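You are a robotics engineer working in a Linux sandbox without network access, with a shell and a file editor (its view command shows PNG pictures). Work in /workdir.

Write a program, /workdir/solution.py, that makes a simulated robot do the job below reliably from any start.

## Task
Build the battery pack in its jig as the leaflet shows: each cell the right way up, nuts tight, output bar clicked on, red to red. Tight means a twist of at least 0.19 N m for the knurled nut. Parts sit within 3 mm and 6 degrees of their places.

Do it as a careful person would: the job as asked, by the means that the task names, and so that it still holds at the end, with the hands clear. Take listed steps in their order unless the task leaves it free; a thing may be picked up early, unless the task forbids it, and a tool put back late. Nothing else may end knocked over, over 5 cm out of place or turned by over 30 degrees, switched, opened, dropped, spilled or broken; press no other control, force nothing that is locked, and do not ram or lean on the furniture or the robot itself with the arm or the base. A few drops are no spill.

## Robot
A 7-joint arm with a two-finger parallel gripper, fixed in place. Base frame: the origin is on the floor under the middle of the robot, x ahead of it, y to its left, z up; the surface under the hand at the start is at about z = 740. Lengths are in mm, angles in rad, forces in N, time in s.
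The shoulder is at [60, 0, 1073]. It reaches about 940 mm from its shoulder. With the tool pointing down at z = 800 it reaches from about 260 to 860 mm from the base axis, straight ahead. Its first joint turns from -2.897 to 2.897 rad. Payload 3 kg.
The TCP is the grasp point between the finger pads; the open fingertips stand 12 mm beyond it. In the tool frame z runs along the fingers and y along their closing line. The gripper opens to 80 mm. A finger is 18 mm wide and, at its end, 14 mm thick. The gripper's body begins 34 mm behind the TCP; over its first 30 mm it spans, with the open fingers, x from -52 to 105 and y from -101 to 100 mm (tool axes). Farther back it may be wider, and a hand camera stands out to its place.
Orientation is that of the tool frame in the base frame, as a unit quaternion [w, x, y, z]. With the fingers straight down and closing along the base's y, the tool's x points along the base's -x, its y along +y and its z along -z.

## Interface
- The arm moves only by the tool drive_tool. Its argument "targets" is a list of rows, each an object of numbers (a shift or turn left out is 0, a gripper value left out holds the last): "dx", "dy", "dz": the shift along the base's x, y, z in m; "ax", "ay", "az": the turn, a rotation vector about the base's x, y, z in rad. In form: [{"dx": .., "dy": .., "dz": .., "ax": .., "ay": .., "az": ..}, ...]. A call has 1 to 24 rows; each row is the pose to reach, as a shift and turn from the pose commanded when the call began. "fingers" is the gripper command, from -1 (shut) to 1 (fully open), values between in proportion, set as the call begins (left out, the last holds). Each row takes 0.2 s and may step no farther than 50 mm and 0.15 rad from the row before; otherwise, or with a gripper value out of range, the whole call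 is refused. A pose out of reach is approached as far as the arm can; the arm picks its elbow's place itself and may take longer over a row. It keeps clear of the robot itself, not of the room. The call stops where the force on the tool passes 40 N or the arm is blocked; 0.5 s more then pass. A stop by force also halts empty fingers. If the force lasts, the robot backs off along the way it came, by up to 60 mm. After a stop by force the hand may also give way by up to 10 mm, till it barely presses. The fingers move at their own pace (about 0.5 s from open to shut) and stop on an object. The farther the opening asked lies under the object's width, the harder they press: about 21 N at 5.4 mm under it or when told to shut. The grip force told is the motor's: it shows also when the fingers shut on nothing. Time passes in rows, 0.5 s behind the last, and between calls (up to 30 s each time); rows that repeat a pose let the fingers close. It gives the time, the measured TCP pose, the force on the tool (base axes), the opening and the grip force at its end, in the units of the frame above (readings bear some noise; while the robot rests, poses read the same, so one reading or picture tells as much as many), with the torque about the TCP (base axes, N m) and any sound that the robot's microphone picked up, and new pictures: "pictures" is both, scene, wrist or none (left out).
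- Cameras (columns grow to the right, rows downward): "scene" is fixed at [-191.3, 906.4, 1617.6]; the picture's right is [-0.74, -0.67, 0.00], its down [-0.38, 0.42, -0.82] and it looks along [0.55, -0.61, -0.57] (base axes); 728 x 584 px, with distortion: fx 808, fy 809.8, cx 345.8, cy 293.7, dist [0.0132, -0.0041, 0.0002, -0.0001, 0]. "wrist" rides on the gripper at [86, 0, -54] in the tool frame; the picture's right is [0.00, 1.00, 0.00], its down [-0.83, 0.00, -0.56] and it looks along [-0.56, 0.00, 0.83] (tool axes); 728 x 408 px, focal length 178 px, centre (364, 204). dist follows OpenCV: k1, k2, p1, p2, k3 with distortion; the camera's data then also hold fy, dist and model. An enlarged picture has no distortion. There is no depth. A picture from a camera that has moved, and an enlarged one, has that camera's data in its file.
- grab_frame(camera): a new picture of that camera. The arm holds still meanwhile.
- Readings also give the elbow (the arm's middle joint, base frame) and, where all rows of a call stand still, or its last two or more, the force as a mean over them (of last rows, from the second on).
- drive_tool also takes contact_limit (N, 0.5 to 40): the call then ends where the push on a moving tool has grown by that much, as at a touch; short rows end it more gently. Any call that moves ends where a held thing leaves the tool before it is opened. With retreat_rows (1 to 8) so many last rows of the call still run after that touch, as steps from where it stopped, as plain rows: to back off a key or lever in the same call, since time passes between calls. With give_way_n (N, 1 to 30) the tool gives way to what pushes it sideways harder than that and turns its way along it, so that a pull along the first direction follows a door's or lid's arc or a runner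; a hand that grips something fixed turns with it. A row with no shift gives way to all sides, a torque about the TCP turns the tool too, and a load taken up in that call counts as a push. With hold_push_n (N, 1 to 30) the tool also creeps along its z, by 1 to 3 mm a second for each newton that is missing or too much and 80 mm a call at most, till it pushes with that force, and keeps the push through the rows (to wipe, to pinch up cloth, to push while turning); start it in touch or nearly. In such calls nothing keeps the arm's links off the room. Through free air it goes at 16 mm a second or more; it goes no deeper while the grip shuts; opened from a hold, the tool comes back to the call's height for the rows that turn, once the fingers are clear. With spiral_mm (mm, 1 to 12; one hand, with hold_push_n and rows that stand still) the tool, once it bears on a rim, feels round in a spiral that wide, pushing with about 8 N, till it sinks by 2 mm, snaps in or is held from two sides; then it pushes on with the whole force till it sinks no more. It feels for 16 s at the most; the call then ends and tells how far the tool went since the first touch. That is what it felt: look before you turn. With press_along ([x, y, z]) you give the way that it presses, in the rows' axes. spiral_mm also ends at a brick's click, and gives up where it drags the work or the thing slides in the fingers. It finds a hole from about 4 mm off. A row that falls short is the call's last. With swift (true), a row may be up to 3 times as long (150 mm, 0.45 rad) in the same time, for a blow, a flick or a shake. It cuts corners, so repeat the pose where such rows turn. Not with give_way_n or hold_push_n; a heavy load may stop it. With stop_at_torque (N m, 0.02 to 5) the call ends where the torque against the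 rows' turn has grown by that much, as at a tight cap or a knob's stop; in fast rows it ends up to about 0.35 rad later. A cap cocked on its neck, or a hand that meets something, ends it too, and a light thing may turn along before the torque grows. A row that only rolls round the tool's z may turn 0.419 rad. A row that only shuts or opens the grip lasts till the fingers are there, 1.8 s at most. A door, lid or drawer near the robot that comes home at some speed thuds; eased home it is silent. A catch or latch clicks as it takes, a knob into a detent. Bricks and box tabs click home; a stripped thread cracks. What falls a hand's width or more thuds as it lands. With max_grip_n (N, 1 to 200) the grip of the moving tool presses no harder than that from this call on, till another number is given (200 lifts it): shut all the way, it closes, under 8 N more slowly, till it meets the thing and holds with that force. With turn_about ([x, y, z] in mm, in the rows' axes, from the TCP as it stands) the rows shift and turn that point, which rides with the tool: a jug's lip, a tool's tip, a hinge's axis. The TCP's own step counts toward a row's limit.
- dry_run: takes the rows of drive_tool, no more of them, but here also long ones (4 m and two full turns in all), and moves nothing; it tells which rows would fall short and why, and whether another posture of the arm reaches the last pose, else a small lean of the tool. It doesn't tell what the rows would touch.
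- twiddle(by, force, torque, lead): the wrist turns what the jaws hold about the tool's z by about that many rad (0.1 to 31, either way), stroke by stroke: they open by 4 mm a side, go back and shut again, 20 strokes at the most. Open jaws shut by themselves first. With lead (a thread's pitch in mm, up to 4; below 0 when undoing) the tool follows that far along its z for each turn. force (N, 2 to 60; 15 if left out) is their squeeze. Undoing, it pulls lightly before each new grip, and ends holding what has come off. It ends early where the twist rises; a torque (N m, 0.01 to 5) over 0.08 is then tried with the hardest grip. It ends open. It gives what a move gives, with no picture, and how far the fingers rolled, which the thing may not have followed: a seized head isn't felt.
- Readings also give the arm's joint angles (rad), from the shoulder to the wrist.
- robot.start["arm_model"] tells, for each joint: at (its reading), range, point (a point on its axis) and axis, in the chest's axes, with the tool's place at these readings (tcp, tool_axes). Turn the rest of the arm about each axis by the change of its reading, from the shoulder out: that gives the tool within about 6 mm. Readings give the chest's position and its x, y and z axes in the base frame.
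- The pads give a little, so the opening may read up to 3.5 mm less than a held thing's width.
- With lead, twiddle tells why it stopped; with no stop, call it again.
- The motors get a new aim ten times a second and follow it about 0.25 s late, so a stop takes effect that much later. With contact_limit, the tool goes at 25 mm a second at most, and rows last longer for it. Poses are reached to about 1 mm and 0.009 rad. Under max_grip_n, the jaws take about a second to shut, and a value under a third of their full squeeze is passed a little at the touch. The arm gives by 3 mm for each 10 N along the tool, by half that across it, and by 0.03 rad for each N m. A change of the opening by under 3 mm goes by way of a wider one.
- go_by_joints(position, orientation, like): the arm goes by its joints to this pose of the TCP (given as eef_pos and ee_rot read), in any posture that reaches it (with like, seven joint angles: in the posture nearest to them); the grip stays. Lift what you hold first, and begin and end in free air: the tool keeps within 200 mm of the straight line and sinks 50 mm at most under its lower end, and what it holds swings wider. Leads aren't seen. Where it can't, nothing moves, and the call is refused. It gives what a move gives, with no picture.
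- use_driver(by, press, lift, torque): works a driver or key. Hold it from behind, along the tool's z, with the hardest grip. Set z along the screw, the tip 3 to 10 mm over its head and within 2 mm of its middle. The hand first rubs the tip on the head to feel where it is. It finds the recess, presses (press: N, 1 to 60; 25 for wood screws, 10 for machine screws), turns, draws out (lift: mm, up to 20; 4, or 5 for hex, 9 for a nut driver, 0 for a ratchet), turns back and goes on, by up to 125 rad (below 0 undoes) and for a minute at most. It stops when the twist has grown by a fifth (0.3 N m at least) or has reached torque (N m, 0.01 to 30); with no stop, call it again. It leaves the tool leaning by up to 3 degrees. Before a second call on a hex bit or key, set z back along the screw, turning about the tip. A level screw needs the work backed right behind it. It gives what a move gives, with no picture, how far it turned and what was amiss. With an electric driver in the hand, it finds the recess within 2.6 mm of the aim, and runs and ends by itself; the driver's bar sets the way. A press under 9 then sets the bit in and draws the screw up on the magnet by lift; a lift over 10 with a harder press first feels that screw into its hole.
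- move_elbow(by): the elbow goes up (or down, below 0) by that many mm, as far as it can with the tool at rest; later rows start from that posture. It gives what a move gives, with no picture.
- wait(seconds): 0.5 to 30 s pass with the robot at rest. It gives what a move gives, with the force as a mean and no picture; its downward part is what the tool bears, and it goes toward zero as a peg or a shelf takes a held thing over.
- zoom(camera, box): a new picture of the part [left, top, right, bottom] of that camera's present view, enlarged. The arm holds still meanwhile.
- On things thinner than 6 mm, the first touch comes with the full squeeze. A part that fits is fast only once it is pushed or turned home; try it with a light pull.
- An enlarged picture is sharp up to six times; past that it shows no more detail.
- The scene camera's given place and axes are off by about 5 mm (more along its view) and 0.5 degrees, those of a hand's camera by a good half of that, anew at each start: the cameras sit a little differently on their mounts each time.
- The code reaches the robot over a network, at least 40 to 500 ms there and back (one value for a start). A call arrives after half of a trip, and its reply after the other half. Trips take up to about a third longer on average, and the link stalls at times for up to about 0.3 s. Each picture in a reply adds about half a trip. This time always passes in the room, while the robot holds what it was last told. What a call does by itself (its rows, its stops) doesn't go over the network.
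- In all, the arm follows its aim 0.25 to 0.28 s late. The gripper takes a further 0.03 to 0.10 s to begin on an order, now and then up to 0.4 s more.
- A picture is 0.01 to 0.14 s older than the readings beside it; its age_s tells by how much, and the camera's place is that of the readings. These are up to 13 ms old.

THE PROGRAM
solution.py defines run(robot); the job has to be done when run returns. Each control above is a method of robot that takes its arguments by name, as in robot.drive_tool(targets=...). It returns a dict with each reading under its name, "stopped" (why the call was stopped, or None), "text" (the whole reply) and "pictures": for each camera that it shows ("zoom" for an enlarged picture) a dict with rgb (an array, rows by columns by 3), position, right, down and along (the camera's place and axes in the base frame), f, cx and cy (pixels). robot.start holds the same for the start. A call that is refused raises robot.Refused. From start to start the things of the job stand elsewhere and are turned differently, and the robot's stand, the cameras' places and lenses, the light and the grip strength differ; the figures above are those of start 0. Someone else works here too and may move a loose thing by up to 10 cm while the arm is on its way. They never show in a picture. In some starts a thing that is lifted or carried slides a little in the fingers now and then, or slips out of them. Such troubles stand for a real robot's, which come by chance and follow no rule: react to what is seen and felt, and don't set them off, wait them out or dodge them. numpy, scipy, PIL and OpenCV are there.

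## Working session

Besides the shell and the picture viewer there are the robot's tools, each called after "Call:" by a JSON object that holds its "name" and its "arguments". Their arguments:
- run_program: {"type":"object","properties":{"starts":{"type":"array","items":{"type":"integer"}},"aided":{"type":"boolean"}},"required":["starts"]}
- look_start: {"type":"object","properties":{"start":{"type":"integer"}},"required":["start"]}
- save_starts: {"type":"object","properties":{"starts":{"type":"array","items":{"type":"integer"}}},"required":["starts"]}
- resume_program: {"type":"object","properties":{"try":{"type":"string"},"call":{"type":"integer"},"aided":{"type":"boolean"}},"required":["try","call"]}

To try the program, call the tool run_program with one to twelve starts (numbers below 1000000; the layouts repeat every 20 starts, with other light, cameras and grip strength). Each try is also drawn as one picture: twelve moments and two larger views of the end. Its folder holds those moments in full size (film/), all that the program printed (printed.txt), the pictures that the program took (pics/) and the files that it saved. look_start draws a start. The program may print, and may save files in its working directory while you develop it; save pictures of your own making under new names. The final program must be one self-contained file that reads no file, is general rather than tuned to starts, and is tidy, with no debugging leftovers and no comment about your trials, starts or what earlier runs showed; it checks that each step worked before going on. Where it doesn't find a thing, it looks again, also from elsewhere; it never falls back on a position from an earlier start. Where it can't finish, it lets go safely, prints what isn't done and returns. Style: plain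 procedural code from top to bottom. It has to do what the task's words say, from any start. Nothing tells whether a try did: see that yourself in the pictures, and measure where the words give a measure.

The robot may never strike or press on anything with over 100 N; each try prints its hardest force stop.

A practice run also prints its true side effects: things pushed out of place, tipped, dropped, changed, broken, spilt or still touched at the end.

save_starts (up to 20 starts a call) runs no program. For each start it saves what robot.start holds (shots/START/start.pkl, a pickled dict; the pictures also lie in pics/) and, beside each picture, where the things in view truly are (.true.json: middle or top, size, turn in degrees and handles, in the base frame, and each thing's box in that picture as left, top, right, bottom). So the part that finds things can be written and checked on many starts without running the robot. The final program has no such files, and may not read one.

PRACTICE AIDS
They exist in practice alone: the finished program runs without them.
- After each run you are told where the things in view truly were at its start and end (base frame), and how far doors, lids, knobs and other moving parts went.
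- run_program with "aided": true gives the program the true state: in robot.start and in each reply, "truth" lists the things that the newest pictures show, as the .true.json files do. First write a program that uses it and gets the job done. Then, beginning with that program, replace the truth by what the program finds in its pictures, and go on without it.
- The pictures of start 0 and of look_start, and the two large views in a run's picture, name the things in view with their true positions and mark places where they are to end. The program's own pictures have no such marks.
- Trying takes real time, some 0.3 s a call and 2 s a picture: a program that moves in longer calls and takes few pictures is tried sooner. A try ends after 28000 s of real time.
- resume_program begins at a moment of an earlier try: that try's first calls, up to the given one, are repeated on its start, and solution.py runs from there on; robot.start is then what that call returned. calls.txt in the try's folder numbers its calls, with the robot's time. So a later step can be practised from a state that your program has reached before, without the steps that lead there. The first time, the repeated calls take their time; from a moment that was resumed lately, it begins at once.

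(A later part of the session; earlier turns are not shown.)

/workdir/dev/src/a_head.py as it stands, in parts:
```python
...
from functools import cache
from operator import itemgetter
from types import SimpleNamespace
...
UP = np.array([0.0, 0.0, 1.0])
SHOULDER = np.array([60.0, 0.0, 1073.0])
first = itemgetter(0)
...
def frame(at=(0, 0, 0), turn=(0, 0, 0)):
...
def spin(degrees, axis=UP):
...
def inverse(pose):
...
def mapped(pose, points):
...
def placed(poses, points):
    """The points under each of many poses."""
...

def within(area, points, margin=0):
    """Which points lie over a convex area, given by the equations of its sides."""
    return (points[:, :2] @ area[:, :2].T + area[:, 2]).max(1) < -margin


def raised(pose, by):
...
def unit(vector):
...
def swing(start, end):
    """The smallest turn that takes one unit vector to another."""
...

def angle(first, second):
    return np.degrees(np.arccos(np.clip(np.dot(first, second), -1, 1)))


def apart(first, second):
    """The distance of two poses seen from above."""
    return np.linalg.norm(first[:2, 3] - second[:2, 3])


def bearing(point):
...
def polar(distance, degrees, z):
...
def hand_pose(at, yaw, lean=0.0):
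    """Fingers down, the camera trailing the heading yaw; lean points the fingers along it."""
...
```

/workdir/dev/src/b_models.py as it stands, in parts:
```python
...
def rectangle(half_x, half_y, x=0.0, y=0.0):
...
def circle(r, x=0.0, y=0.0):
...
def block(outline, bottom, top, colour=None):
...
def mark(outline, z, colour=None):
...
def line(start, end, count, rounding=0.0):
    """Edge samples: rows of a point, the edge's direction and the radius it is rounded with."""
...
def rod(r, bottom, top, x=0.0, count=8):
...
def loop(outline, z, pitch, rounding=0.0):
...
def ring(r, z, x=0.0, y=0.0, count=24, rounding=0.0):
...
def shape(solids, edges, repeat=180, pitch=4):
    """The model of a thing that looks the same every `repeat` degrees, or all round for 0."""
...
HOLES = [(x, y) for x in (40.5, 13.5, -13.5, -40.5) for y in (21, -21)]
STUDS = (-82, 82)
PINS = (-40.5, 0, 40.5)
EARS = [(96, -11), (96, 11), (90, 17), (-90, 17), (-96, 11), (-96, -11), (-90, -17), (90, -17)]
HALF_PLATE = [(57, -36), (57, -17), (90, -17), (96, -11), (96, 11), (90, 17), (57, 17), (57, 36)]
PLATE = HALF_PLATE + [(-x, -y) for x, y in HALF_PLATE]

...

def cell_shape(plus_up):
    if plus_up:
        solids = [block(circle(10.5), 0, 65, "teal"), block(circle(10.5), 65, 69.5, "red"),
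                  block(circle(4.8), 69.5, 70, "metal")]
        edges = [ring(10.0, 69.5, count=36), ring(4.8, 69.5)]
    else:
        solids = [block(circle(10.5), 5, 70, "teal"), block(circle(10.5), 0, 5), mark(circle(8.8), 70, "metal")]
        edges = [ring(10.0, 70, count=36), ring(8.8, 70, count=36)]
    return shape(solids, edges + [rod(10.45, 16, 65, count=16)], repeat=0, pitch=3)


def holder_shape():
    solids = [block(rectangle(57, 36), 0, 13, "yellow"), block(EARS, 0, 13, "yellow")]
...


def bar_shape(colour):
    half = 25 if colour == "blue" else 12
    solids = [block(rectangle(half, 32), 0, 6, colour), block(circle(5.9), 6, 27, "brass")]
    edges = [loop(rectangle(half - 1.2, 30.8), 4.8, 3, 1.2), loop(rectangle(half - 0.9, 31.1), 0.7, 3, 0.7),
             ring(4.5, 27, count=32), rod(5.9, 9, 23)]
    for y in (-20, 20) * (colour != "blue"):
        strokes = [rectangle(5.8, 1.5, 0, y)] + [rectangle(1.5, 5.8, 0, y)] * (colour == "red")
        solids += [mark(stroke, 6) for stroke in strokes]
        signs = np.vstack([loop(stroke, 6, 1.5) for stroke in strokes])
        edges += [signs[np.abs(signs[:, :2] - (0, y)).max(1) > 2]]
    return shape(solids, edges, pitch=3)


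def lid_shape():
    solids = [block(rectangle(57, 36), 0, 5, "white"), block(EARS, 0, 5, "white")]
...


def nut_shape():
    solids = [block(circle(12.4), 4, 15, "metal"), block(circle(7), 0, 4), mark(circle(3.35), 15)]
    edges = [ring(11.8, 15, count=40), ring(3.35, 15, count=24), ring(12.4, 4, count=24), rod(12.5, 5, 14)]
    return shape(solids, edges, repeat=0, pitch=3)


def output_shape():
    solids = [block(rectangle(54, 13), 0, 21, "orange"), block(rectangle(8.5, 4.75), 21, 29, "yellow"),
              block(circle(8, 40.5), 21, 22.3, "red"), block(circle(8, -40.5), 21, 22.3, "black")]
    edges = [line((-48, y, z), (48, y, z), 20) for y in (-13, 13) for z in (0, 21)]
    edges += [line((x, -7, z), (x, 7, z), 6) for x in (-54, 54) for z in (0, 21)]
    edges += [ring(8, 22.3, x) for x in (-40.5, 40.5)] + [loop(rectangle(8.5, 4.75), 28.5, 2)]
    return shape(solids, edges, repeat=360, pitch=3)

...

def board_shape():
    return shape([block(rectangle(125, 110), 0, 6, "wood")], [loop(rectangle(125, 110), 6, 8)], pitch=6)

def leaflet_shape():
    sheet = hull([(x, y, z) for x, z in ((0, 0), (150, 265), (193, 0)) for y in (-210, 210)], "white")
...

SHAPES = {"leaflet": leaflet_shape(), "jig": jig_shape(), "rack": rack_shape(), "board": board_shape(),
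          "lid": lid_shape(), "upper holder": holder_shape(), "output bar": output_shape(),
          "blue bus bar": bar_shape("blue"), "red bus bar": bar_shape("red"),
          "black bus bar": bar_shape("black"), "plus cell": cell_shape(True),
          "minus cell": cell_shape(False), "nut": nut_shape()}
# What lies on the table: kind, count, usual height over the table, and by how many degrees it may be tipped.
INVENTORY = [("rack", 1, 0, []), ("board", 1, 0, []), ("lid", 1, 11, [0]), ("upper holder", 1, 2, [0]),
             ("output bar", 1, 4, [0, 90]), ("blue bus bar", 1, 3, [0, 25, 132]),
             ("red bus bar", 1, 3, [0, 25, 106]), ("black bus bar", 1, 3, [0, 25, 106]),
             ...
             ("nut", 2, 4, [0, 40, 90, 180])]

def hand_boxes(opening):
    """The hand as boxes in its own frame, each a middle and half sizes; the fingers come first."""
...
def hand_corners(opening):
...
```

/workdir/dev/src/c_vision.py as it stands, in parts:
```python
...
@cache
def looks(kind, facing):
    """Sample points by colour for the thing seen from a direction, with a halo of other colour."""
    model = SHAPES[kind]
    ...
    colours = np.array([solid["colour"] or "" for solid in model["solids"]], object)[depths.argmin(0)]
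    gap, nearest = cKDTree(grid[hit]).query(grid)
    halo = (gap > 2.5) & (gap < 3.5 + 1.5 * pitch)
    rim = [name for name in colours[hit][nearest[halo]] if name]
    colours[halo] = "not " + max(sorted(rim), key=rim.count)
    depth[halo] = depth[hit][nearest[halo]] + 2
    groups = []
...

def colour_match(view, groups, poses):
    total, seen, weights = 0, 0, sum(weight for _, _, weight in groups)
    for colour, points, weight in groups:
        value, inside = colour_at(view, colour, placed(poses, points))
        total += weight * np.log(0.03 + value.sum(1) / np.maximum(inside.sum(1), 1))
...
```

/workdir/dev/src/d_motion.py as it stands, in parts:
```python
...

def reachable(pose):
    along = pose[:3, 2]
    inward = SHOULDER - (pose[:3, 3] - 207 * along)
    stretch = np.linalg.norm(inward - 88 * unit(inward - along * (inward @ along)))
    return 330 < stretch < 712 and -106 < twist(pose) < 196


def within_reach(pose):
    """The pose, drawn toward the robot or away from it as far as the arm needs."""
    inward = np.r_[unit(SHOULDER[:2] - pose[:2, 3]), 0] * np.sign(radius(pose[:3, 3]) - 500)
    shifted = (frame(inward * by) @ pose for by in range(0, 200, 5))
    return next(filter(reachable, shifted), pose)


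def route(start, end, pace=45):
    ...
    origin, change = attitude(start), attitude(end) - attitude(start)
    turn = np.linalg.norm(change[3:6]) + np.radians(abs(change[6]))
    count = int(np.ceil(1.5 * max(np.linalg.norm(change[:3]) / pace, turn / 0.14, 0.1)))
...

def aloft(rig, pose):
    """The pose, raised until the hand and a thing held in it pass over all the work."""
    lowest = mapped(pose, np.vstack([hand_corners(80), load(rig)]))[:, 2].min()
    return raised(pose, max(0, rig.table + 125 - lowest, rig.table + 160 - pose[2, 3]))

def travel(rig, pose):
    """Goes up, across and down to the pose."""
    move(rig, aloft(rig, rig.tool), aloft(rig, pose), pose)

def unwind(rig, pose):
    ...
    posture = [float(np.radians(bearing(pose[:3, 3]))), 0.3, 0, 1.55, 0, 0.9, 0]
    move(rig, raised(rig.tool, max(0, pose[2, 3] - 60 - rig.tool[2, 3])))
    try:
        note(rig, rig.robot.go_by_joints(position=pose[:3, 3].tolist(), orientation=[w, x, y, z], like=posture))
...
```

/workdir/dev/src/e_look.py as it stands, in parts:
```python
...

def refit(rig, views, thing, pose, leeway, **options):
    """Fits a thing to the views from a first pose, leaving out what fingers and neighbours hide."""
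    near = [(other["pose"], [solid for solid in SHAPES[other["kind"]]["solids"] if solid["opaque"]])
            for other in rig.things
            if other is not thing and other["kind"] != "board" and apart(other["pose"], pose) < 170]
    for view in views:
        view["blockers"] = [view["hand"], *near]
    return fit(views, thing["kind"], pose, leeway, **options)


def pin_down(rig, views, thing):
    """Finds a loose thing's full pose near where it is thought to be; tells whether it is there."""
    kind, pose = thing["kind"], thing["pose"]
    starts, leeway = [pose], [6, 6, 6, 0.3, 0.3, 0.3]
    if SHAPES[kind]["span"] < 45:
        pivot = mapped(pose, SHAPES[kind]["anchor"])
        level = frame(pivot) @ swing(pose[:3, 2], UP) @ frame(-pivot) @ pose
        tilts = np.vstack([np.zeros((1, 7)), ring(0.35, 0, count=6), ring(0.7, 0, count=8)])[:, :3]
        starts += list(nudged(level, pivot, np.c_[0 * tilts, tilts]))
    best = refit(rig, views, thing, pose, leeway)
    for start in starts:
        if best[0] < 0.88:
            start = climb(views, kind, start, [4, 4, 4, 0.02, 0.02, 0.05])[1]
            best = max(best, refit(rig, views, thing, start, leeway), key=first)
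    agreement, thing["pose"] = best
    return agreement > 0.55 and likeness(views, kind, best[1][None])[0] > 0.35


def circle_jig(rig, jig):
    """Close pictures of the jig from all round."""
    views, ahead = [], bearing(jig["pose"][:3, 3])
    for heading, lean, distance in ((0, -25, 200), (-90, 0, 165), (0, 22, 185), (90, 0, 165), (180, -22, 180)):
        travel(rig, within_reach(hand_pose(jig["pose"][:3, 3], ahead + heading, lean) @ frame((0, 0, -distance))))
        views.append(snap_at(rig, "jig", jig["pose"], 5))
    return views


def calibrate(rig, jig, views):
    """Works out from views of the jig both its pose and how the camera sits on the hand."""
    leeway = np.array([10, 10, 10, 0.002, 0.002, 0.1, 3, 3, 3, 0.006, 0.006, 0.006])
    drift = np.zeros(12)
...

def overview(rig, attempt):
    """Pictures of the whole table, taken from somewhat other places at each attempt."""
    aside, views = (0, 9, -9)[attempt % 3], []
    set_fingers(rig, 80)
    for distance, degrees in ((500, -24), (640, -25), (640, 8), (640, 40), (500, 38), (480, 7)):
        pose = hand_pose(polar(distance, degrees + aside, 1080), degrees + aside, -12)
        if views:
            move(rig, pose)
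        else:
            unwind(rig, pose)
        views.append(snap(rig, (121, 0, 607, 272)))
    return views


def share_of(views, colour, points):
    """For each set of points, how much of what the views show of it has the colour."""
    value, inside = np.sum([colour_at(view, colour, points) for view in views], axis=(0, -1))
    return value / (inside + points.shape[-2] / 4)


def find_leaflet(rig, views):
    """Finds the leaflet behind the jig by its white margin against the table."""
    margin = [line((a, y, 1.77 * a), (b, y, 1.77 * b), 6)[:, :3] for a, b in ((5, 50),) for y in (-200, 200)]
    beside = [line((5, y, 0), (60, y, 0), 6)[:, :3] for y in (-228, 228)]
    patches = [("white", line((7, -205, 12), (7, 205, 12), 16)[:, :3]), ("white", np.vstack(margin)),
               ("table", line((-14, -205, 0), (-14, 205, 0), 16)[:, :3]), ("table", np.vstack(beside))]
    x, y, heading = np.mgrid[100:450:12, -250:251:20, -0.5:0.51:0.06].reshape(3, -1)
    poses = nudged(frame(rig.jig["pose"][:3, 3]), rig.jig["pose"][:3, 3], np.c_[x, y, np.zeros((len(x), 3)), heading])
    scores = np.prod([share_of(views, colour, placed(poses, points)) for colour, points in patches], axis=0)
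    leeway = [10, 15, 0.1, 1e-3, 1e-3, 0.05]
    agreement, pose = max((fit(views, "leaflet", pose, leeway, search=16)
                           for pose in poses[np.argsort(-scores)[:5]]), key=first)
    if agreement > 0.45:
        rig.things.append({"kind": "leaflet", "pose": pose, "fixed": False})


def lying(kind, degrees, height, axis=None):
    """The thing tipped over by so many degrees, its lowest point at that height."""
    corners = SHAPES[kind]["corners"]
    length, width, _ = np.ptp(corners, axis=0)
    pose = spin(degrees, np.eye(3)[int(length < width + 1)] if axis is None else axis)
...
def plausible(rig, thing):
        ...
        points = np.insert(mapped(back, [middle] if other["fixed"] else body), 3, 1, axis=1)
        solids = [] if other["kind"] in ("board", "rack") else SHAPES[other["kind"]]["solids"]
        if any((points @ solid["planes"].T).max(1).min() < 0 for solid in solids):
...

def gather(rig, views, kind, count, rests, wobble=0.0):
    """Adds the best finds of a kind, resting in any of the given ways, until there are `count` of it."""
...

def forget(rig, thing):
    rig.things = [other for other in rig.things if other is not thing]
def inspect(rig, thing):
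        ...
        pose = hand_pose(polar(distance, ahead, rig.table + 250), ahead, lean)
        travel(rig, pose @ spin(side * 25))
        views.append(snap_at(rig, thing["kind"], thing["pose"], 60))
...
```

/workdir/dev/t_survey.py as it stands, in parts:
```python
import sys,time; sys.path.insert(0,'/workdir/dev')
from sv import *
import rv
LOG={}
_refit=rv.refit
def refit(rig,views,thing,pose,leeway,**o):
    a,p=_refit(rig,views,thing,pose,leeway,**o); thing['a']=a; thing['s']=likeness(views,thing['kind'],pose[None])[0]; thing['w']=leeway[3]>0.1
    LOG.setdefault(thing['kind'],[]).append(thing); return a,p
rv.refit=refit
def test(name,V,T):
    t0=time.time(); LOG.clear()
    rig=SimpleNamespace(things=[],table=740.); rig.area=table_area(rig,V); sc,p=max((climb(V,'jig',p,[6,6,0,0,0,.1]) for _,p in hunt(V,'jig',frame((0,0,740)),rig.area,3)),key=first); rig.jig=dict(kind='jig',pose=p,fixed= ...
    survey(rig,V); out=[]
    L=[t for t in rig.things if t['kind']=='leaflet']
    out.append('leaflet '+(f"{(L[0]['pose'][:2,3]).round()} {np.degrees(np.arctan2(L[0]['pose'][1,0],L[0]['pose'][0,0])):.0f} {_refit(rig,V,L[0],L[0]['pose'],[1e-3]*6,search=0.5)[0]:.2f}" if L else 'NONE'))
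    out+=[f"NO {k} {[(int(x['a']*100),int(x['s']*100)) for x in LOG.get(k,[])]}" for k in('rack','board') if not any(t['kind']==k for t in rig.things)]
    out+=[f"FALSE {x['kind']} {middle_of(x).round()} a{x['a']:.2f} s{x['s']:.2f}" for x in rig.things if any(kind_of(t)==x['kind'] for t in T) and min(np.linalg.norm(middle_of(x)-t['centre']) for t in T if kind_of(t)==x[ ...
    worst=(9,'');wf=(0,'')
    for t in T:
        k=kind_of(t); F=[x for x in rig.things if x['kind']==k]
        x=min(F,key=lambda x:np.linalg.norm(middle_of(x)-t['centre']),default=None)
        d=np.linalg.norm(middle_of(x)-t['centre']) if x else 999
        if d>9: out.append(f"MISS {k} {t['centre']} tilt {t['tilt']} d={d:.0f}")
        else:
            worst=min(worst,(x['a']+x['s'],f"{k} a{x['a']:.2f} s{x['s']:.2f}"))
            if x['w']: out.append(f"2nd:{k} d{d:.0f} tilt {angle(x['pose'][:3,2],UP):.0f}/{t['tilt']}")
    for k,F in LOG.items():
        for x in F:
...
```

```bash
cd /workdir; python3 - <<'EOF'
p='dev/src/b_models.py'; s=open(p).read()
a=s.index('def cell_shape('); b=s.index('def holder_shape(')
s=s[:a]+'''def cell_shape(plus_up):
    if plus_up:
        solids = [block(circle(10.5), 0, 65, "teal"), block(circle(10.5), 65, 69.5, "red"),
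                  block(circle(4.8), 69.5, 70, "metal"), mark(circle(8.8), 0, "metal")]
        edges = [ring(10.0, 69.5, count=36), ring(4.8, 69.4), ring(8.8, 0)]
    else:
        solids = [block(circle(10.5), 5, 70, "teal"), block(circle(10.5), 0.5, 5), mark(circle(8.8), 70, "metal")]
        edges = [ring(10.0, 70), ring(8.8, 70, count=36), ring(4.8, 0.6)]
    return shape(solids, edges + [rod(10.5, 16, 65, count=16)], repeat=0, pitch=3)


'''+s[b:]
a=s.index('def bar_shape('); b=s.index('def lid_shape(')
s=s[:a]+'''def bar_shape(colour):
    half = 25 if colour == "blue" else 11.85
    solids = [block(rectangle(half, 32), 0, 6, colour), block(circle(5.9), 6, 27, "brass")]
    edges = [loop(rectangle(half - 1.2, 30.7), 5, 3, 1.2), loop(rectangle(half - 0.9, 31), 0.6, 3, 0.7),
             ring(4.5, 26.85, count=32), rod(5.9, 9, 23)]
    for y in (-20, 20) * (colour != "blue"):
        strokes = [rectangle(5.6, 1.35, 0, y)] + [rectangle(1.35, 5.6, 0, y)] * (colour == "red")
        solids += [mark(stroke, 6.6) for stroke in strokes]
        signs = np.vstack([loop(stroke, 6.7, 1.5) for stroke in strokes])
        edges += [signs[np.abs(signs[:, :2] - (0, y)).max(1) > 2]]
    return shape(solids, edges, pitch=3)


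'''+s[b:]
a=s.index('def nut_shape('); b=s.index('def output_shape(')
s=s[:a]+'''def nut_shape():
    solids = [mark(circle(3.35), 15), mark(circle(3.35), 0), block(circle(12.4), 4, 15), block(circle(7), 0, 4)]
    solids += [mark(circle(r), z, "metal") for r, z in ((11.8, 14.95), (11.8, 4), (7, 0.05))]
    edges = [ring(11.75, 15, count=40), ring(3.35, 15), ring(12.6, 4, count=12), rod(12.8, 5, 14, count=3),
             ring(7, 0, count=16), ring(3.35, 0)]
    return shape(solids, edges, repeat=0, pitch=3)


'''+s[b:]
s=s.replace("loop(rectangle(8.5, 4.75), 28.5, 2)","loop(rectangle(8.5, 4.75), 29, 2)")
a=s.index('def board_shape('); b=s.index('def leaflet_shape(')
s=s[:a]+s[b:]
s=s.replace(' "board": board_shape(),','')
a=s.index('INVENTORY = ['); b=s.index('def hand_boxes')
s=s[:a]+'''INVENTORY = [("rack", 1, 0, []), ("lid", 1, 11, [0]), ("upper holder", 1, 2, [0]), ("output bar", 1, 4, [0, 90]),
             ("blue bus bar", 1, 3, [0, 25, 132]), ("red bus bar", 1, 3, [0, 25, 106]),
             ("black bus bar", 1, 3, [0, 25, 106]), ("plus cell", 4, 3, [0, 30, 60, 90, 180]),
             ("minus cell", 4, 4, [0, 30, 60, 90, 180]), ("nut", 2, 4, [0, 40, 70, 110, 180])]


'''+s[b:]
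open(p,'w').write(s)

p='dev/src/c_vision.py'; s=open(p).read()
s=s.replace('''    gap, nearest = cKDTree(grid[hit]).query(grid)
    halo = (gap > 2.5) & (gap < 3.5 + 1.5 * pitch)
    rim = [name for name in colours[hit][nearest[halo]] if name]
    colours[halo] = "not " + max(sorted(rim), key=rim.count)
''','''    if (colours[hit] != "").mean() < 0.2:
        return []
    gap, nearest = cKDTree(grid[hit]).query(grid)
    halo = (gap > 2.5) & (gap < 3.5 + 1.5 * pitch)
    colours[halo] = "not " + next(solid["colour"] for solid in model["solids"] if solid["colour"])
''')
s=s.replace('''def colour_match(view, groups, poses):
''','''def colour_match(view, groups, poses):
    if not groups:
        return 0
''')
s=s.replace('''def looks(''','''def looks(''')
s=s.replace('''@cache
def looks(''','''def share_of(views, colour, points):
    """For each set of points, how much of what the views show of it has the colour."""
    value, inside = np.sum([colour_at(view, colour, points) for view in views], axis=(0, -1))
    return value / (inside + points.shape[-2] / 4)


@cache
def looks(''')
open(p,'w').write(s)

p='dev/src/d_motion.py'; s=open(p).read()
a=s.index('def reachable('); b=s.index('def within_reach(')
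s=s[:a]+'''def reachable(pose):
    """Whether the arm gets there with its elbow up and its wrist joints off their ends."""
    along = pose[:3, 2]
    inward = SHOULDER - (pose[:3, 3] - 207 * along)
    wrist = 88 * unit(inward - along * (inward @ along)) - inward
    stretch, side = np.linalg.norm(wrist), unit(np.cross(UP, wrist))
    if not 330 < stretch < 712:
        return False
    dip = np.arccos((stretch ** 2 + 47600) / (786 * stretch)) + 0.21
    forearm = np.cos(dip) * unit(wrist) + np.sin(dip) * np.cross(side, unit(wrist))
    return np.cross(forearm, along) @ side > -0.2 and abs(twist(pose) - 45) < 151 - 50 * abs(along @ side)


'''+s[b:]
s=s.replace('''    turn = np.linalg.norm(change[3:6])''','''    if abs(change[6]) > 340:
        change[6] -= np.sign(change[6]) * 360
    turn = np.linalg.norm(change[3:6])''')
s=s.replace("move(rig, aloft(rig, rig.tool), aloft(rig, pose), pose)","move(rig, within_reach(aloft(rig, rig.tool)), within_reach(aloft(rig, pose)), pose)")
s=s.replace("    move(rig, raised(rig.tool, max(0, pose[2, 3] - 60 - rig.tool[2, 3])))\n","    move(rig, within_reach(aloft(rig, rig.tool)), within_reach(aloft(rig, rig.tool, 250)))\n")
s=s.replace('''def aloft(rig, pose):
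    """The pose, raised until the hand and a thing held in it pass over all the work."""''','''def aloft(rig, pose, least=160):
    """The pose, raised until the hand and a thing held in it pass over all the work."""''').replace("rig.table + 160 - pose[2, 3]","rig.table + least - pose[2, 3]")
open(p,'w').write(s)

p='dev/src/e_look.py'; s=open(p).read()
a=s.index('def refit('); b=s.index('def circle_jig(')
s=s[:a]+'''def refit(rig, views, thing, pose, leeway, **options):
    """Fits a thing to the views from a first pose, leaving out what fingers and neighbours hide."""
    near = [(other["pose"], [solid for solid in SHAPES[other["kind"]]["solids"] if solid["opaque"]])
            for other in rig.things if other is not thing and apart(other["pose"], pose) < 170]
    for view in views:
        view["blockers"] = [view["hand"], *near]
    return fit(views, thing["kind"], pose, leeway, **options)


def levelled(kind, pose):
    pivot = mapped(pose, SHAPES[kind]["anchor"])
    return frame(pivot) @ swing(pose[:3, 2], UP) @ frame(-pivot) @ pose


def end_for_end(kind):
    """The half turn that swaps the ends of the output bar, or top and foot of another thing."""
    return spin(180) if kind == "output bar" else frame((0, 0, SHAPES[kind]["height"])) @ spin(180, (1, 0, 0))


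def ends_swapped(views, kind, pose):
    """Whether the red end of a cell or of the output bar is not the one that the pose says."""
    if kind == "output bar":
        spot, red = ring(4, 22.3, 40.5), True
    elif "cell" in kind:
        spot, red = ring(8, 35 + np.copysign(33, pose[2, 2])), (pose[2, 2] > 0) == (kind == "plus cell")
    else:
        return False
    points = mapped(pose, spot[:, :3])
    return (share_of(views, "red", points[points[:, 2] > points[:, 2].mean() - 1]) > 0.35) != red


def pin_down(rig, views, thing):
    """Finds a loose thing's full pose near where it is thought to be; tells whether it is there."""
    kind, pose = thing["kind"], thing["pose"]
    starts, leeway = [pose], [6, 6, 6, 0.3, 0.3, 0.3]
    if SHAPES[kind]["span"] < 45:
        base = levelled(kind, pose) if pose[2, 2] > 0.4 else pose
        tilts = np.vstack([np.zeros((1, 7)), ring(0.35, 0, count=6), ring(0.7, 0, count=8)])[:, :3]
        starts += list(nudged(base, mapped(pose, SHAPES[kind]["anchor"]), np.c_[0 * tilts, tilts]))
        starts += [base @ end_for_end(kind)] * (kind == "nut")
    best = refit(rig, views, thing, pose, leeway)
    for start in starts:
        if best[0] < 0.86:
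            start = climb(views, kind, start, [4, 4, 4, 0.02, 0.02, 0.05])[1]
            best = max(best, refit(rig, views, thing, start, leeway), key=first)
    if best[1][2, 2] > 0.99:
        level = refit(rig, views, thing, levelled(kind, best[1]), [2, 2, 2, 0.002, 0.002, 0.1])
        best = level if level[0] > best[0] - 0.03 else best
    agreement, pose = best
    thing["pose"] = pose @ end_for_end(kind) if ends_swapped(views, kind, pose) else pose
    return agreement > 0.75 or agreement > 0.55 and likeness(views, kind, thing["pose"][None])[0] > 0.35


'''+s[b:]
a=s.index('def overview('); b=s.index('def lying(')
s=s[:a]+'''def overview(rig, attempt):
    """Pictures of the whole table, taken from somewhat other places at each attempt."""
    aside, views = (0, 9, -9)[attempt % 3], []
    for distance, degrees in ((500, -24), (640, -25), (640, 8), (640, 40), (500, 38), (480, 7)):
        pose = hand_pose(polar(distance, degrees + aside, 1080), degrees + aside, -12)
        if views:
            move(rig, pose)
        else:
            unwind(rig, pose)
            set_fingers(rig, 80)
        views.append(snap(rig, (121, 0, 607, 272)))
    return views


def map_table(rig, views):
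    """Notes the outline of the table top, where it is not bare, and where the wooden board lies."""
    grid = np.moveaxis(np.mgrid[100:1200:5, -800:900:5, 0:1], 0, -1) + (0, 0, rig.table)
    bare = cv2.medianBlur(np.uint8(share_of(views, "table", grid) > 0.5), 3)
    labels = cv2.connectedComponents(cv2.morphologyEx(bare, cv2.MORPH_OPEN, np.ones((9, 9))))[1]
    if not labels.any():
        raise Setback("the table is not to be seen")
    rig.area = ConvexHull(grid[labels == np.bincount(labels[labels > 0]).argmax()][:, 0, :2]).equations
    rig.covered = grid[bare == 0][:, 0]
    wood = cv2.medianBlur(np.uint8(share_of(views, "wood", grid + 6 * UP) > 0.4), 5)
    rig.board = grid[wood > 0][:, 0] + 6 * UP


def find_leaflet(rig, views):
    """Finds the leaflet behind the jig by its white margin against the table."""
    patches = [("white", line((7, -205, 12), (7, 205, 12), 16)), ("table", line((-14, -205, 0), (-14, 205, 0), 16)),
               ("white", np.vstack([line((5, y, 9), (50, y, 88), 6) for y in (-200, 200)])),
               ("table", np.vstack([line((5, y, 0), (60, y, 0), 6) for y in (-228, 228)]))]
    x, y, heading = np.mgrid[100:450:12, -250:251:20, -0.5:0.51:0.06].reshape(3, -1)
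    origin = rig.jig["pose"][:3, 3]
    poses = nudged(frame(origin), origin, np.c_[x, y, np.zeros((len(x), 3)), heading])
    scores = np.prod([share_of(views, colour, placed(poses, patch[:, :3])) for colour, patch in patches], axis=0)
    leaflet = {"kind": "leaflet", "fixed": False}
    fits = [refit(rig, views, leaflet, pose, [10, 15, 0.1, 1e-3, 1e-3, 0.05], search=16)
            for pose in poses[np.argsort(-scores)[:5]]]
    agreement, leaflet["pose"] = max(fits, key=first)
    if agreement > 0.45:
        rig.things.append(leaflet)


'''+s[b:]
s=s.replace('''other["kind"] in ("board", "rack")''','''other["kind"] == "rack"''')
a=s.index('def gather('); b=s.index('def forget(')
s=s[:a]+'''def candidates(rig, views, kind, rests, wobble):
    """Things of a kind that the views may show resting in the given ways, each with its merit."""
    hints = [hint for degrees, height in rests
             for hint in hunt(views, kind, lying(kind, degrees, rig.table + height), rig.area, 10)]
    spread, finds = SHAPES[kind]["span"] / 25 + 1.5, []
    for _, pose in sorted(hints, key=first, reverse=True):
        thing = {"kind": kind, "pose": pose, "fixed": False}
        if len(finds) < 6 + len(rests) and plausible(rig, thing):
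            score, pose = climb(views, kind, pose, [spread, spread, 4, wobble, wobble, 0.1])
            leeway = [2 * spread, 2 * spread, 3, 0.01 + wobble, 0.01 + wobble, 0.05]
            agreement, thing["pose"] = refit(rig, views, thing, pose, leeway, search=2 * spread)
            finds.append((min(agreement, score + 0.25) + score / 2, thing))
    return finds


def survey(rig, views):
    """Finds all that is not yet in the jig: first as it usually stands, then as it may have fallen."""
    rig.things = [thing for thing in rig.things if thing["fixed"] or apart(thing["pose"], rig.jig["pose"]) < 90]
    map_table(rig, views)
    find_leaflet(rig, views)
    for kind, count, usual, tips in INVENTORY:
        missing, finds = count - sum(thing["kind"] == kind for thing in rig.things), []
        searches = [(1.05, 0, [(0, usual)]), (1.0, 0.12, list(product(tips, (1, 14)))),
                    (0.8, 0.12, list(product(tips, range(28, 95, 15))))]
        for needed, wobble, rests in searches:
            finds += candidates(rig, views, kind, rests, wobble) if missing > 0 else []
            for merit, thing in sorted(finds, key=first, reverse=True):
                if missing > 0 and merit > needed and plausible(rig, thing):
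                    rig.things.append(thing)
                    missing -= 1


'''+s[b:]
s=s.replace("        travel(rig, pose @ spin(side * 25))","        travel(rig, within_reach(pose @ spin(side * 25)))")
open(p,'w').write(s)
p='dev/src/a_head.py'; s=open(p).read()
s=s.replace('from operator','from itertools import product\nfrom operator')
s=s.replace('def within(area, points, margin=0):','def within(area, points):').replace('.max(1) < -margin','.max(1) < 0')
s=s.replace('def angle(first, second):\n    return np.degrees(np.arccos(np.clip(np.dot(first, second), -1, 1)))','def angle(one, other):\n    return np.degrees(np.arccos(np.clip(np.dot(one, other), -1, 1)))')
s=s.replace('def apart(first, second):','def apart(one, other):').replace('first[:2, 3] - second[:2, 3]','one[:2, 3] - other[:2, 3]')
open(p,'w').write(s)
EOF
cat > dev/src/f_plan.py <<'EOF'

# ---------------------------------------------------------------- choosing where the hand goes

ALL_ROUND, ACROSS, ALONG = range(0, 360, 15), (0, 180), (90, 270)
CELL_GRIPS = [(21, (0, 0, 58), ALL_ROUND, (7.2,), 0), (21, (0, 0, 12), range(0, 360, 30), (7.2,), 15)]
BAR_GRIPS = [(11.8, (0, 0, 16), ALL_ROUND, (6, 8), 0), (64, (0, 0, 3), ACROSS, (3, 9.5), 8)]

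# Ways to hold each part: the width, the spot between the pads, the headings, how far the TCP may
# stay behind that spot, and how much the grip is disliked.
GRIPS = {
    "plus cell": CELL_GRIPS, "minus cell": CELL_GRIPS, "red bus bar": BAR_GRIPS, "black bus bar": BAR_GRIPS,
    "blue bus bar": BAR_GRIPS + [(64, (x, 0, 3), ACROSS, (3,), 8) for x in (16, -16)],
    "upper holder": [(72, (x, 0, 9), ACROSS, (9,), abs(x) / 20) for x in (0, 20, -20, 40, -40)]
    + [(34, (x, 0, 7), ACROSS, (9,), 4) for x in (72, -72)] + [(56, (0, 0, 17), ALONG, (8.8,), 3)],
    "lid": [(72, (x, 0, 2.5), ACROSS, (7.5, 10.2), abs(x) / 20) for x in (0, 20, -20, 40, -40)]
    + [(34, (x, 0, 2.5), ACROSS, (7.5, 10.2), 4) for x in (72, -72)],
    "nut": [(24.8, (0, 0, 9.5), ALL_ROUND, (5.5, 8.5), 0)],
    "output bar": [(26, (x, 0, 12), ACROSS, (7,), abs(x) / 8) for x in (0, 25, -25)]
    + [(17, (0, 0, 26), ALONG, (7.5, 10), 8)]}
AMPLE = 7


def clearance(pose, opening, cloud):
    """How near the hand comes to the points on its way straight down to the pose."""
    corners = mapped(pose, hand_corners(opening))
    cloud = cloud[((cloud > corners.min(0) - AMPLE) & (cloud < corners.max(0) + AMPLE)).all(1)]
    local, up, room = mapped(inverse(pose), cloud), pose[2, :3], AMPLE
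    for middle, half in hand_boxes(opening):
        for rise in (0, 7, 15, 25, 40, 60, 85):
            room = (abs(local - rise * up - middle) - half).max(1).min(initial=room)
    return room


def best_option(rig, options, close, around):
    """Of options (dislike, hand pose, opening, ...), the best that reaches and is clear, or None.

    The hand must miss the table and the points `close`, and keep as far as it can from those `around`.
    """
    best, top = None, -np.inf
    for option in sorted(options, key=first):
        dislike, hand, opening = option[:3]
        if AMPLE - dislike <= top:
            break
        if (mapped(hand, hand_corners(opening))[:, 2].min() > rig.table + 0.2 and reachable(hand)
                and reachable(aloft(rig, hand)) and clearance(hand, opening, close) > 0.2):
            room = clearance(hand, opening, around)
            if room > 1.2 and room - dislike > top:
                best, top = option, room - dislike
    return best


def awkwardness(hand):
    lean, roll = angle(hand[:3, 2], -UP), abs(90 - angle(hand[:3, 1], UP))
    return 0.04 * lean + 0.08 * roll + abs(twist(hand) - 45) / 200


def squared(thing):
    """The pose of a round thing, spun so that its y axis is level and, if it stands, across the arm."""
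    pose = thing["pose"].copy()
    if SHAPES[thing["kind"]]["repeat"] == 0:
        axis = pose[:3, 2]
        toward = axis if abs(axis[2]) < 0.995 else pose[:3, 3] - SHOULDER
        ahead = unit(np.cross(np.cross(UP, toward), axis))
        pose[:3, :2] = np.c_[ahead, np.cross(axis, ahead)]
    return pose


def plan_grasp(rig, thing):
    """Gives the hand's pose in the thing's frame, the opening to come with and the width to hold."""
    thing["pose"], options = squared(thing), []
    for width, spot, headings, distances, dislike in GRIPS[thing["kind"]]:
        for heading, distance in product(headings, distances):
            over = thing["pose"] @ hand_pose(spot, heading)
            plumb = np.degrees(np.arctan2(over[2, 0], -over[2, 2]))
            for pitch in [0] + [plumb + lean for lean in (0, 10, -10, 20, -20, 30, -30, 45, -45)]:
                hand = thing["pose"] @ hand_pose(spot, heading, pitch) @ frame((0, 0, -distance))
                if angle(hand[:3, 2], -UP) < 52:
                    failures = sum(np.abs(hand - tried)[:3, :3].max() < 0.3 and apart(hand, tried) < 4
                                   for tried in rig.failed)
                    cost = (dislike + 0.12 * angle(hand[:3, 2], -thing["pose"][:3, 2]) + awkwardness(hand)
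                            + 3 * failures + (distance - distances[0]) / 2)
                    options += [(cost, hand, min(80, width + 12), width), (cost + 2, hand, min(80, width + 7), width)]
    others = [other for other in rig.things if other is not thing]
    best = best_option(rig, options, np.vstack([cloud_of([thing]), rig.board]), cloud_of(others))
    if not best:
        raise Setback(f"the hand cannot get at the {thing['kind']}")
    return inverse(thing["pose"]) @ best[1], best[2], best[3]


def plan_place(rig, goals, steepest):
    """Of the poses that the held thing may take, the most upright one that suits the hand, or None."""
    hands, opening = goals @ inverse(rig.held["grip"]), min(80, rig.held["width"] + 7)
    options = [(0.3 * angle(goal[:3, 2], UP) + awkwardness(hand), hand, opening, goal)
               for hand, goal in zip(hands, goals) if angle(hand[:3, 2], -UP) < steepest]
    best = best_option(rig, options, rig.board, cloud_of(rig.things))
    return best[3] if best else None


def free_spots(rig):
    """Spots on the bare table, well clear of everything and within easy reach, the best first."""
    spots = np.array([polar(distance, degrees, rig.table)
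                      for distance in range(400, 700, 25) for degrees in range(-45, 52, 3)])
    taken = cKDTree(np.vstack([cloud_of(rig.things), rig.covered])[:, :2])
    room = taken.query(spots[:, :2])[0] - SHAPES[rig.held["kind"]]["span"]
    return spots[np.argsort(np.linalg.norm(spots - rig.tool[:3, 3], axis=1) / 30 - np.minimum(room, 80))]


def plan_put_down(rig):
    """A pose for the held thing just over the bare table, as upright as the grip allows."""
    kind, spots = rig.held["kind"], free_spots(rig)
    closing = unit(rig.held["grip"][1, :3] * (1, 1, 0))
    tips = (0, 90, -90) if "cell" in kind else range(-120, 121, 15)
    goals = [frame(spot) @ spin(heading) @ lying(kind, tip, 3, closing)
             for spot in spots[:12:4] for heading in range(0, 360, 30) for tip in tips]
    goal = plan_place(rig, np.array(goals), 76)
    if goal is None:
        goal = rig.tool @ rig.held["grip"]
        goal[:2, 3] = spots[0, :2]
        goal = raised(goal, rig.table + 10 - mapped(goal, SHAPES[kind]["corners"])[:, 2].min())
    return goal
EOF
cat > dev/src/g_act.py <<'EOF'

# ---------------------------------------------------------------- handling the parts

def look_in_hand(rig):
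    """Measures how the held thing sits in the fingers now; tells whether it could."""
    thing, axes = rig.held, rig.tool[:3, :3]
    pose = rig.tool @ thing["grip"]
    view = snap_at(rig, thing["kind"], pose, 10)
    leeway = np.array([1.5, 0.7, 0.8, 0.015, 0.03, 0.03])
    agreement, found = refit(rig, [view], thing, pose, leeway, axes=axes)
    for spread in (2, 5, 9):
        if agreement < 0.8:
            start = climb([view], thing["kind"], pose, [spread, 0.3, spread, 0.01, spread / 30, 0.03], axes)[1]
            other = refit(rig, [view], thing, start, leeway * (3, 1, 5, 1, 4, 2), axes=axes)
            agreement, found = max((agreement + 0.03, found), other, key=first)
    if agreement > 0.55:
        thing["grip"] = inverse(rig.tool) @ found
    return agreement > 0.55


def pick(rig, thing, views):
    kind = thing["kind"]
    grasp, opening, width = plan_grasp(rig, thing)
    rig.failed.append(thing["pose"] @ grasp)
    hover = raised(thing["pose"] @ grasp, 40)
    travel(rig, hover)
    settle(rig, hover, 1.5)
    view, leeway = snap_at(rig, kind, thing["pose"], 15), [1, 1, 1, 0.02, 0.02, 0.02]
    agreement, pose = refit(rig, [view], thing, thing["pose"], leeway)
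    if agreement < 0.5 or apart(pose, thing["pose"]) > 3:
        raise Setback(f"the {kind} is no longer where it was")
    thing["pose"] = refit(rig, [*views, view], thing, thing["pose"], leeway)[1]
    target = thing["pose"] @ grasp
    set_fingers(rig, opening)
    settle(rig, raised(target, 40), 1.5)
    if feel(rig, raised(target, 2), 5, pace=5)["stopped"]:
        raise Setback(f"something is in the way at the {kind}")
    settle(rig, target, 0.8)
    set_fingers(rig, 0)
    miss = (inverse(rig.tool) @ target)[:3, 3] * (1, 0, 1)
    thing.update(grip=frame(miss) @ inverse(grasp), width=width)
    rig.held = thing
    forget(rig, thing)
    check_hold(rig)
    if feel(rig, raised(rig.tool, 25), 20, pace=5)["stopped"]:
        release(rig)
        raise Setback(f"the {kind} is stuck")
    rig.failed.pop()


def release(rig):
    """Opens the fingers where they are and draws them up."""
    thing, rig.held = rig.held, None
    thing["pose"] = rig.tool @ thing["grip"]
    rig.things.append(thing)
    set_fingers(rig, thing["width"] + 7)
    feel(rig, raised(rig.tool, 25), 10, pace=5)


def put_down(rig):
    """Sets the held thing on the bare table, and upright if the grip allows."""
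    move(rig, within_reach(aloft(rig, rig.tool)))
    look_in_hand(rig)
    goal = plan_put_down(rig)
    travel(rig, aloft(rig, goal @ inverse(rig.held["grip"])))
    look_in_hand(rig)
    target = goal @ inverse(rig.held["grip"])
    move(rig, raised(target, 25))
    feel(rig, raised(target, -15), 4, pace=3)
    release(rig)


def height_over(rig, goal):
    return (rig.tool @ rig.held["grip"])[2, 3] - goal[2, 3]


def clicked_home(rig, reply):
    """Whether the held part has snapped on: by the sound, or else by a light pull."""
    return "snap" in reply["text"] or bool(feel(rig, raised(rig.tool, 4), 4, pace=1)["stopped"])


def insert(rig, goal, depth, push, slack):
    """Lowers the held thing onto its seat, which begins `depth` above the goal, and lets it go."""
    kind = rig.held["kind"]
    for attempt in range(4):
        travel(rig, aloft(rig, goal @ inverse(rig.held["grip"])))
        if not look_in_hand(rig) or angle(rig.held["grip"][:3, 2], -UP) > 40:
            raise Setback(f"the {kind} does not sit well in the fingers")
        target, force = goal @ inverse(rig.held["grip"]), push + 2 * attempt
        settle(rig, aloft(rig, target), 1.5)
        reply = feel(rig, raised(target, depth + 4), 5, pace=5)
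        if not reply["stopped"]:
            settle(rig, raised(target, depth + 3), 0.5)
            reply = feel(rig, raised(target, -6), force)
        if slack < height_over(rig, goal) < depth + 2:
            reply = drive(rig, [rig.tool] * 4, hold_push_n=force + 2, spiral_mm=3, press_along=[0, 0, -1])
            check_hold(rig)
        if height_over(rig, goal) < slack and (kind != "output bar" or clicked_home(rig, reply)):
            release(rig)
            return
        feel(rig, raised(rig.tool, depth + 5), 15, pace=4)
    raise Setback(f"the {kind} does not go onto its seat")


def look_back(rig, thing):
    """Measures where a thing just let go of has come to rest; tells whether it was seen."""
    move(rig, aloft(rig, rig.tool))
    set_fingers(rig, 80)
    view = snap_at(rig, thing["kind"], thing["pose"], 25)
    agreement, pose = refit(rig, [view], thing, thing["pose"], [0.5, 0.5, 2, 0.02, 0.02, 0.02])
    if agreement > 0.55:
        thing["pose"] = pose
    return agreement > 0.55 and not ends_swapped([view], thing["kind"], pose)


def seated(thing, goals, slack):
    corners = SHAPES[thing["kind"]]["corners"]
    errors = mapped(thing["pose"], corners) - placed(goals, corners)
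    level = abs(errors[..., 2]).max(1) < slack + 0.5
    centred = np.linalg.norm(errors[..., :2], axis=2).max(1) < 3 + 1.5 * (len(goals) > 2)
    return (level & centred).any()


def recover(rig, attempt):
    """Frees the hand and looks at the whole table anew."""
    if rig.held:
        put_down(rig)
    survey(rig, overview(rig, attempt))


def install(rig, kind, seat, depth, push, slack):
    """Brings a part of that kind to its seat, given in the jig's frame; gives the part."""
    goals = rig.jig["pose"] @ [frame(seat) @ spin(turn) for turn in range(0, 360, SHAPES[kind]["repeat"] or 15)]
    rig.failed, lost = [], False
    for attempt in range(12):
        try:
            if lost:
                recover(rig, attempt)
            lost, loose = False, [thing for thing in rig.things if thing["kind"] == kind and not thing["fixed"]]
            if not loose:
                raise Setback(f"no {kind} is to be seen")
            thing = min(loose, key=lambda thing: apart(thing["pose"], goals[0]))
            views = inspect(rig, thing)
            if not seated(thing, goals, slack):
                pick(rig, thing, views)
                goal = plan_place(rig, goals, 33)
                if goal is None:
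                    put_down(rig)
                    continue
                insert(rig, goal, depth, push, slack)
                if not look_back(rig, thing) or not seated(thing, goals, slack):
                    continue
            thing["fixed"] = True
            return thing
        except Setback as setback:
            print(f"Trying again: {setback}.")
            lost = True
    raise Setback(f"the {kind} could not be put in")


def measure_nut(rig, nut):
    """Finds how high the nut sits on its stud; gives the room between it and the lid."""
    view = snap_at(rig, "nut", nut["pose"], 12)
    fits = [refit(rig, [view], nut, raised(nut["pose"], rise), [0.3, 0.3, 3, 0.01, 0.01, 0.01]) for rise in (0, -3, 3)]
    agreement, pose = max(fits, key=first)
    if agreement < 0.5:
        raise Setback("the nut is not seen on its stud")
    nut["pose"] = raised(nut["pose"], pose[2, 3] - nut["pose"][2, 3])
    return nut["pose"][2, 3] - rig.table - LID_TOP


def twiddle(rig, nut, turn, squeeze):
    """Turns the nut between the open fingers down by at most `turn` rad; tells whether it came tight."""
    top = mapped(nut["pose"], [0, 0, 15])
    settle(rig, hand_pose(top, attitude(rig.tool)[6]), 0.6)
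    reply = note(rig, rig.robot.twiddle(by=float(min(turn, 31)), force=squeeze, torque=TIGHT + 0.11, lead=1))
    nut["pose"] = raised(nut["pose"], rig.tool[2, 3] - top[2])
    reason = reply["stopped"] or ""
    figures = re.findall(r"([\d.]+) N m", reason)
    return "torque asked" in reason or bool(figures) and float(figures[-1]) >= TIGHT + 0.02


def screw(rig, nut, tighten):
    """Runs the nut down its stud until it is just clear of the lid, or on until it is tight."""
    top = mapped(nut["pose"], [0, 0, 15])
    hand, tight = hand_pose(top, bearing(top) + 45), False
    travel(rig, raised(hand, 25))
    set_fingers(rig, 37)
    settle(rig, raised(hand, 25), 1.0)
    if feel(rig, hand, 5, pace=4)["stopped"]:
        raise Setback("something is in the way at the nut")
    for _ in range(12):
        room = measure_nut(rig, nut)
        if room < 1.2 and (tight or not tighten):
            feel(rig, raised(rig.tool, 25), 10, pace=5)
            unwind(rig, raised(hand, 160))
            return
        tight = twiddle(rig, nut, (room - 0.5) * 2 * np.pi, 15) if room > 1.2 else twiddle(rig, nut, 10, 60)
    raise Setback("the nut does not come tight")


def fasten(rig, stud, tighten):
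    """Puts a nut on the stud unless one is on it, and screws it down."""
    seat = (stud, 0, LID_TOP + 3)
    for attempt in range(3):
        nut = rig.nuts.get(stud) or install(rig, "nut", seat, depth=11, push=8, slack=5.5)
        nut["pose"] = rig.jig["pose"] @ frame((stud, 0, nut["pose"][2, 3] - rig.table))
        try:
            screw(rig, nut, tighten)
            rig.nuts[stud] = nut
            return
        except Setback as setback:
            print(f"Trying again: {setback}.")
            nut["fixed"], rig.nuts[stud] = False, None
            recover(rig, attempt)
    raise Setback("a nut could not be screwed on")
EOF
cat > dev/src/h_run.py <<'EOF'

# ---------------------------------------------------------------- the job

def find_jig(rig):
    """Finds the jig, sets the camera right by it, and then finds all the rest."""
    for attempt in range(3):
        try:
            views = overview(rig, attempt)
            map_table(rig, views)
            hints = hunt(views, "jig", frame((0, 0, rig.table)), rig.area, 3)
            score, pose = max((climb(views, "jig", pose, [6, 6, 0, 0, 0, 0.1]) for _, pose in hints),
                              key=first, default=(0, None))
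            if score < 0.55:
                raise Setback("the jig is not to be seen")
            rig.jig = {"kind": "jig", "pose": pose, "fixed": True}
            rig.things = [rig.jig]
            calibrate(rig, rig.jig, views + circle_jig(rig, rig.jig))
            survey(rig, views)
            return
        except Setback as setback:
            print(f"Trying again: {setback}.")
    raise Setback("the jig was not found")


def build(rig, steps):
    """Does the leaflet's steps, taking each off the list once it is checked."""
    find_jig(rig)
    for number, (x, y) in enumerate(HOLES):
        install(rig, "minus cell" if number // 2 % 2 else "plus cell", (x, y, 10), depth=17, push=10, slack=2)
    steps.pop(0)
    install(rig, "upper holder", (0, 0, 66), depth=40, push=10, slack=2)
    steps.pop(0)
    for colour, x in zip(("black", "blue", "red"), PINS):
        install(rig, f"{colour} bus bar", (x, 0, 80), depth=5, push=6, slack=1.5)
    steps.pop(0)
    install(rig, "lid", (0, 0, LID_TOP - 5), depth=21, push=10, slack=2)
    steps.pop(0)
    for stud, tighten in zip(STUDS * 2, (False, True, True, True)):
        fasten(rig, stud, tighten)
    steps.pop(0)
    install(rig, "output bar", (0, 0, 92), depth=16, push=14, slack=1.5)
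    steps.pop(0)


def clear_hand(rig):
    """Puts down what is held and lifts the hand away from the work."""
    for _ in range(3):
        try:
            if rig.held:
                put_down(rig)
            move(rig, within_reach(aloft(rig, rig.tool)), within_reach(aloft(rig, rig.tool, 260)))
            return
        except (Setback, rig.robot.Refused) as setback:
            print(f"The hand is not clear yet: {setback}.")


def run(robot):
    rig = SimpleNamespace(robot=robot, table=740.0, mount=np.eye(4), gain=None, things=[], held=None, nuts={})
    note(rig, robot.start)
    picture = robot.start["pictures"]["wrist"]
    rig.lens, rig.focal = inverse(rig.tool) @ camera_pose(picture), picture["f"]
    steps = ["the cells", "the upper holder", "the bus bars", "the lid", "the nuts", "the output bar"]
    try:
        build(rig, steps)
        print("The battery pack is built.")
    except (Setback, robot.Refused) as setback:
        print(f"Stopped: {setback}. Not done: {', '.join(steps)}.")
    clear_hand(rig)
EOF
python3 - <<'EOF'
p='/workdir/dev/src/b_models.py'; s=open(p).read()
s=s.replace("PINS = (-40.5, 0, 40.5)\n","PINS = (-40.5, 0, 40.5)\nLID_TOP = 91.7\nTIGHT = 0.19\n")
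open(p,'w').write(s)
p='/workdir/dev/t_survey.py'
open(p,'w').write('''import sys,time; sys.path.insert(0,'/workdir/dev')
from sv import *
import rv
LOG={}
_c=rv.candidates
def candidates(rig,views,kind,rests,wobble):
    F=_c(rig,views,kind,rests,wobble)
    for m,t in F: t['m']=m; t['w']=0 if not wobble else 1+(rests[0][1]>20); LOG.setdefault(kind,[]).append(t)
    return F
rv.candidates=candidates
def test(name,V,T):
    t0=time.time(); LOG.clear()
    rig=SimpleNamespace(things=[],table=740.); map_table(rig,V); sc,p=max((climb(V,'jig',p,[6,6,0,0,0,.1]) for _,p in hunt(V,'jig',frame((0,0,740)),rig.area,3)),key=first); rig.jig=dict(kind='jig',pose=p,fixed=True); rig.things=[rig.jig]; name+=f' jig {sc:.2f}'
    survey(rig,V); out=[f'NO {k}' for k in('rack','leaflet') if not any(t['kind']==k for t in rig.things)]
    dist=lambda x:min(np.linalg.norm(middle_of(x)-t['centre']) for t in T if kind_of(t)==x['kind'])
    P=[x for x in rig.things if x['kind'] not in('jig','rack','leaflet')]
    out+=[f"FALSE {x['kind']} {middle_of(x).round()} {x['m']:.2f}" for x in P if dist(x)>12]
    out+=[f"pass{x['w']}:{x['kind']} d{dist(x):.0f} tilt {angle(x['pose'][:3,2],UP):.0f} {x['m']:.2f}" for x in P if dist(x)<=12 and x['w']]
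    out+=[f"MISS {kind_of(t)} {t['centre']} tilt {t['tilt']}" for t in T if min([np.linalg.norm(middle_of(x)-t['centre']) for x in P if x['kind']==kind_of(t)]+[99])>12]
    worst=sorted((round(float(x['m']),2),x['kind']) for x in P)[:2]
    wf=sorted(((round(float(x['m']),2),k) for k,F in LOG.items() if k!='rack' for x in F if dist(x)>15 and plausible(rig,x)),reverse=True)[:2]
    print(name,f'{time.time()-t0:.0f}s board {len(rig.board)}',*out,'| worst',worst,'| false',wf,flush=True)
    return rig
if __name__=='__main__':
  for a in sys.argv[1:]:
    test(a,*(survey_views(a) if 'start' in a else layout_views(int(a))))
''')
EOF
export OMP_NUM_THREADS=1; (python3 dev/t_survey.py 019_start0 019_start1 019_start2 > /tmp/a.txt 2>&1 &  python3 dev/t_survey.py 019_start3 019_start4 019_start5 > /tmp/b.txt 2>&1; wait); cat /tmp/a.txt /tmp/b.txt | cut -c1-420
```

```text
019_start0 jig 0.83 18s board 1425 pass1:nut d6 tilt 164 1.17 | worst [(1.17, 'nut'), (1.21, 'plus cell')] | false [(1.02, 'nut'), (0.89, 'nut')]
019_start1 jig 0.90 9s board 1295 | worst [(1.14, 'nut'), (1.14, 'plus cell')] | false [(0.77, 'nut'), (0.77, 'nut')]
019_start2 jig 0.87 12s board 1253 pass1:red bus bar d1 tilt 19 1.30 | worst [(1.11, 'black bus bar'), (1.16, 'plus cell')] | false [(0.81, 'nut'), (0.81, 'black bus bar')]
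019_start3 jig 0.86 18s board 1238 pass1:output bar d6 tilt 2 1.08 pass1:black bus bar d6 tilt 0 1.13 | worst [(1.08, 'output bar'), (1.09, 'plus cell')] | false [(0.94, 'nut'), (0.87, 'nut')]
019_start4 jig 0.88 9s board 1355 | worst [(1.13, 'plus cell'), (1.16, 'plus cell')] | false [(0.88, 'nut'), (0.75, 'nut')]
019_start5 jig 0.89 8s board 1402 | worst [(1.19, 'plus cell'), (1.22, 'plus cell')] | false [(0.94, 'nut'), (0.81, 'nut')]
```

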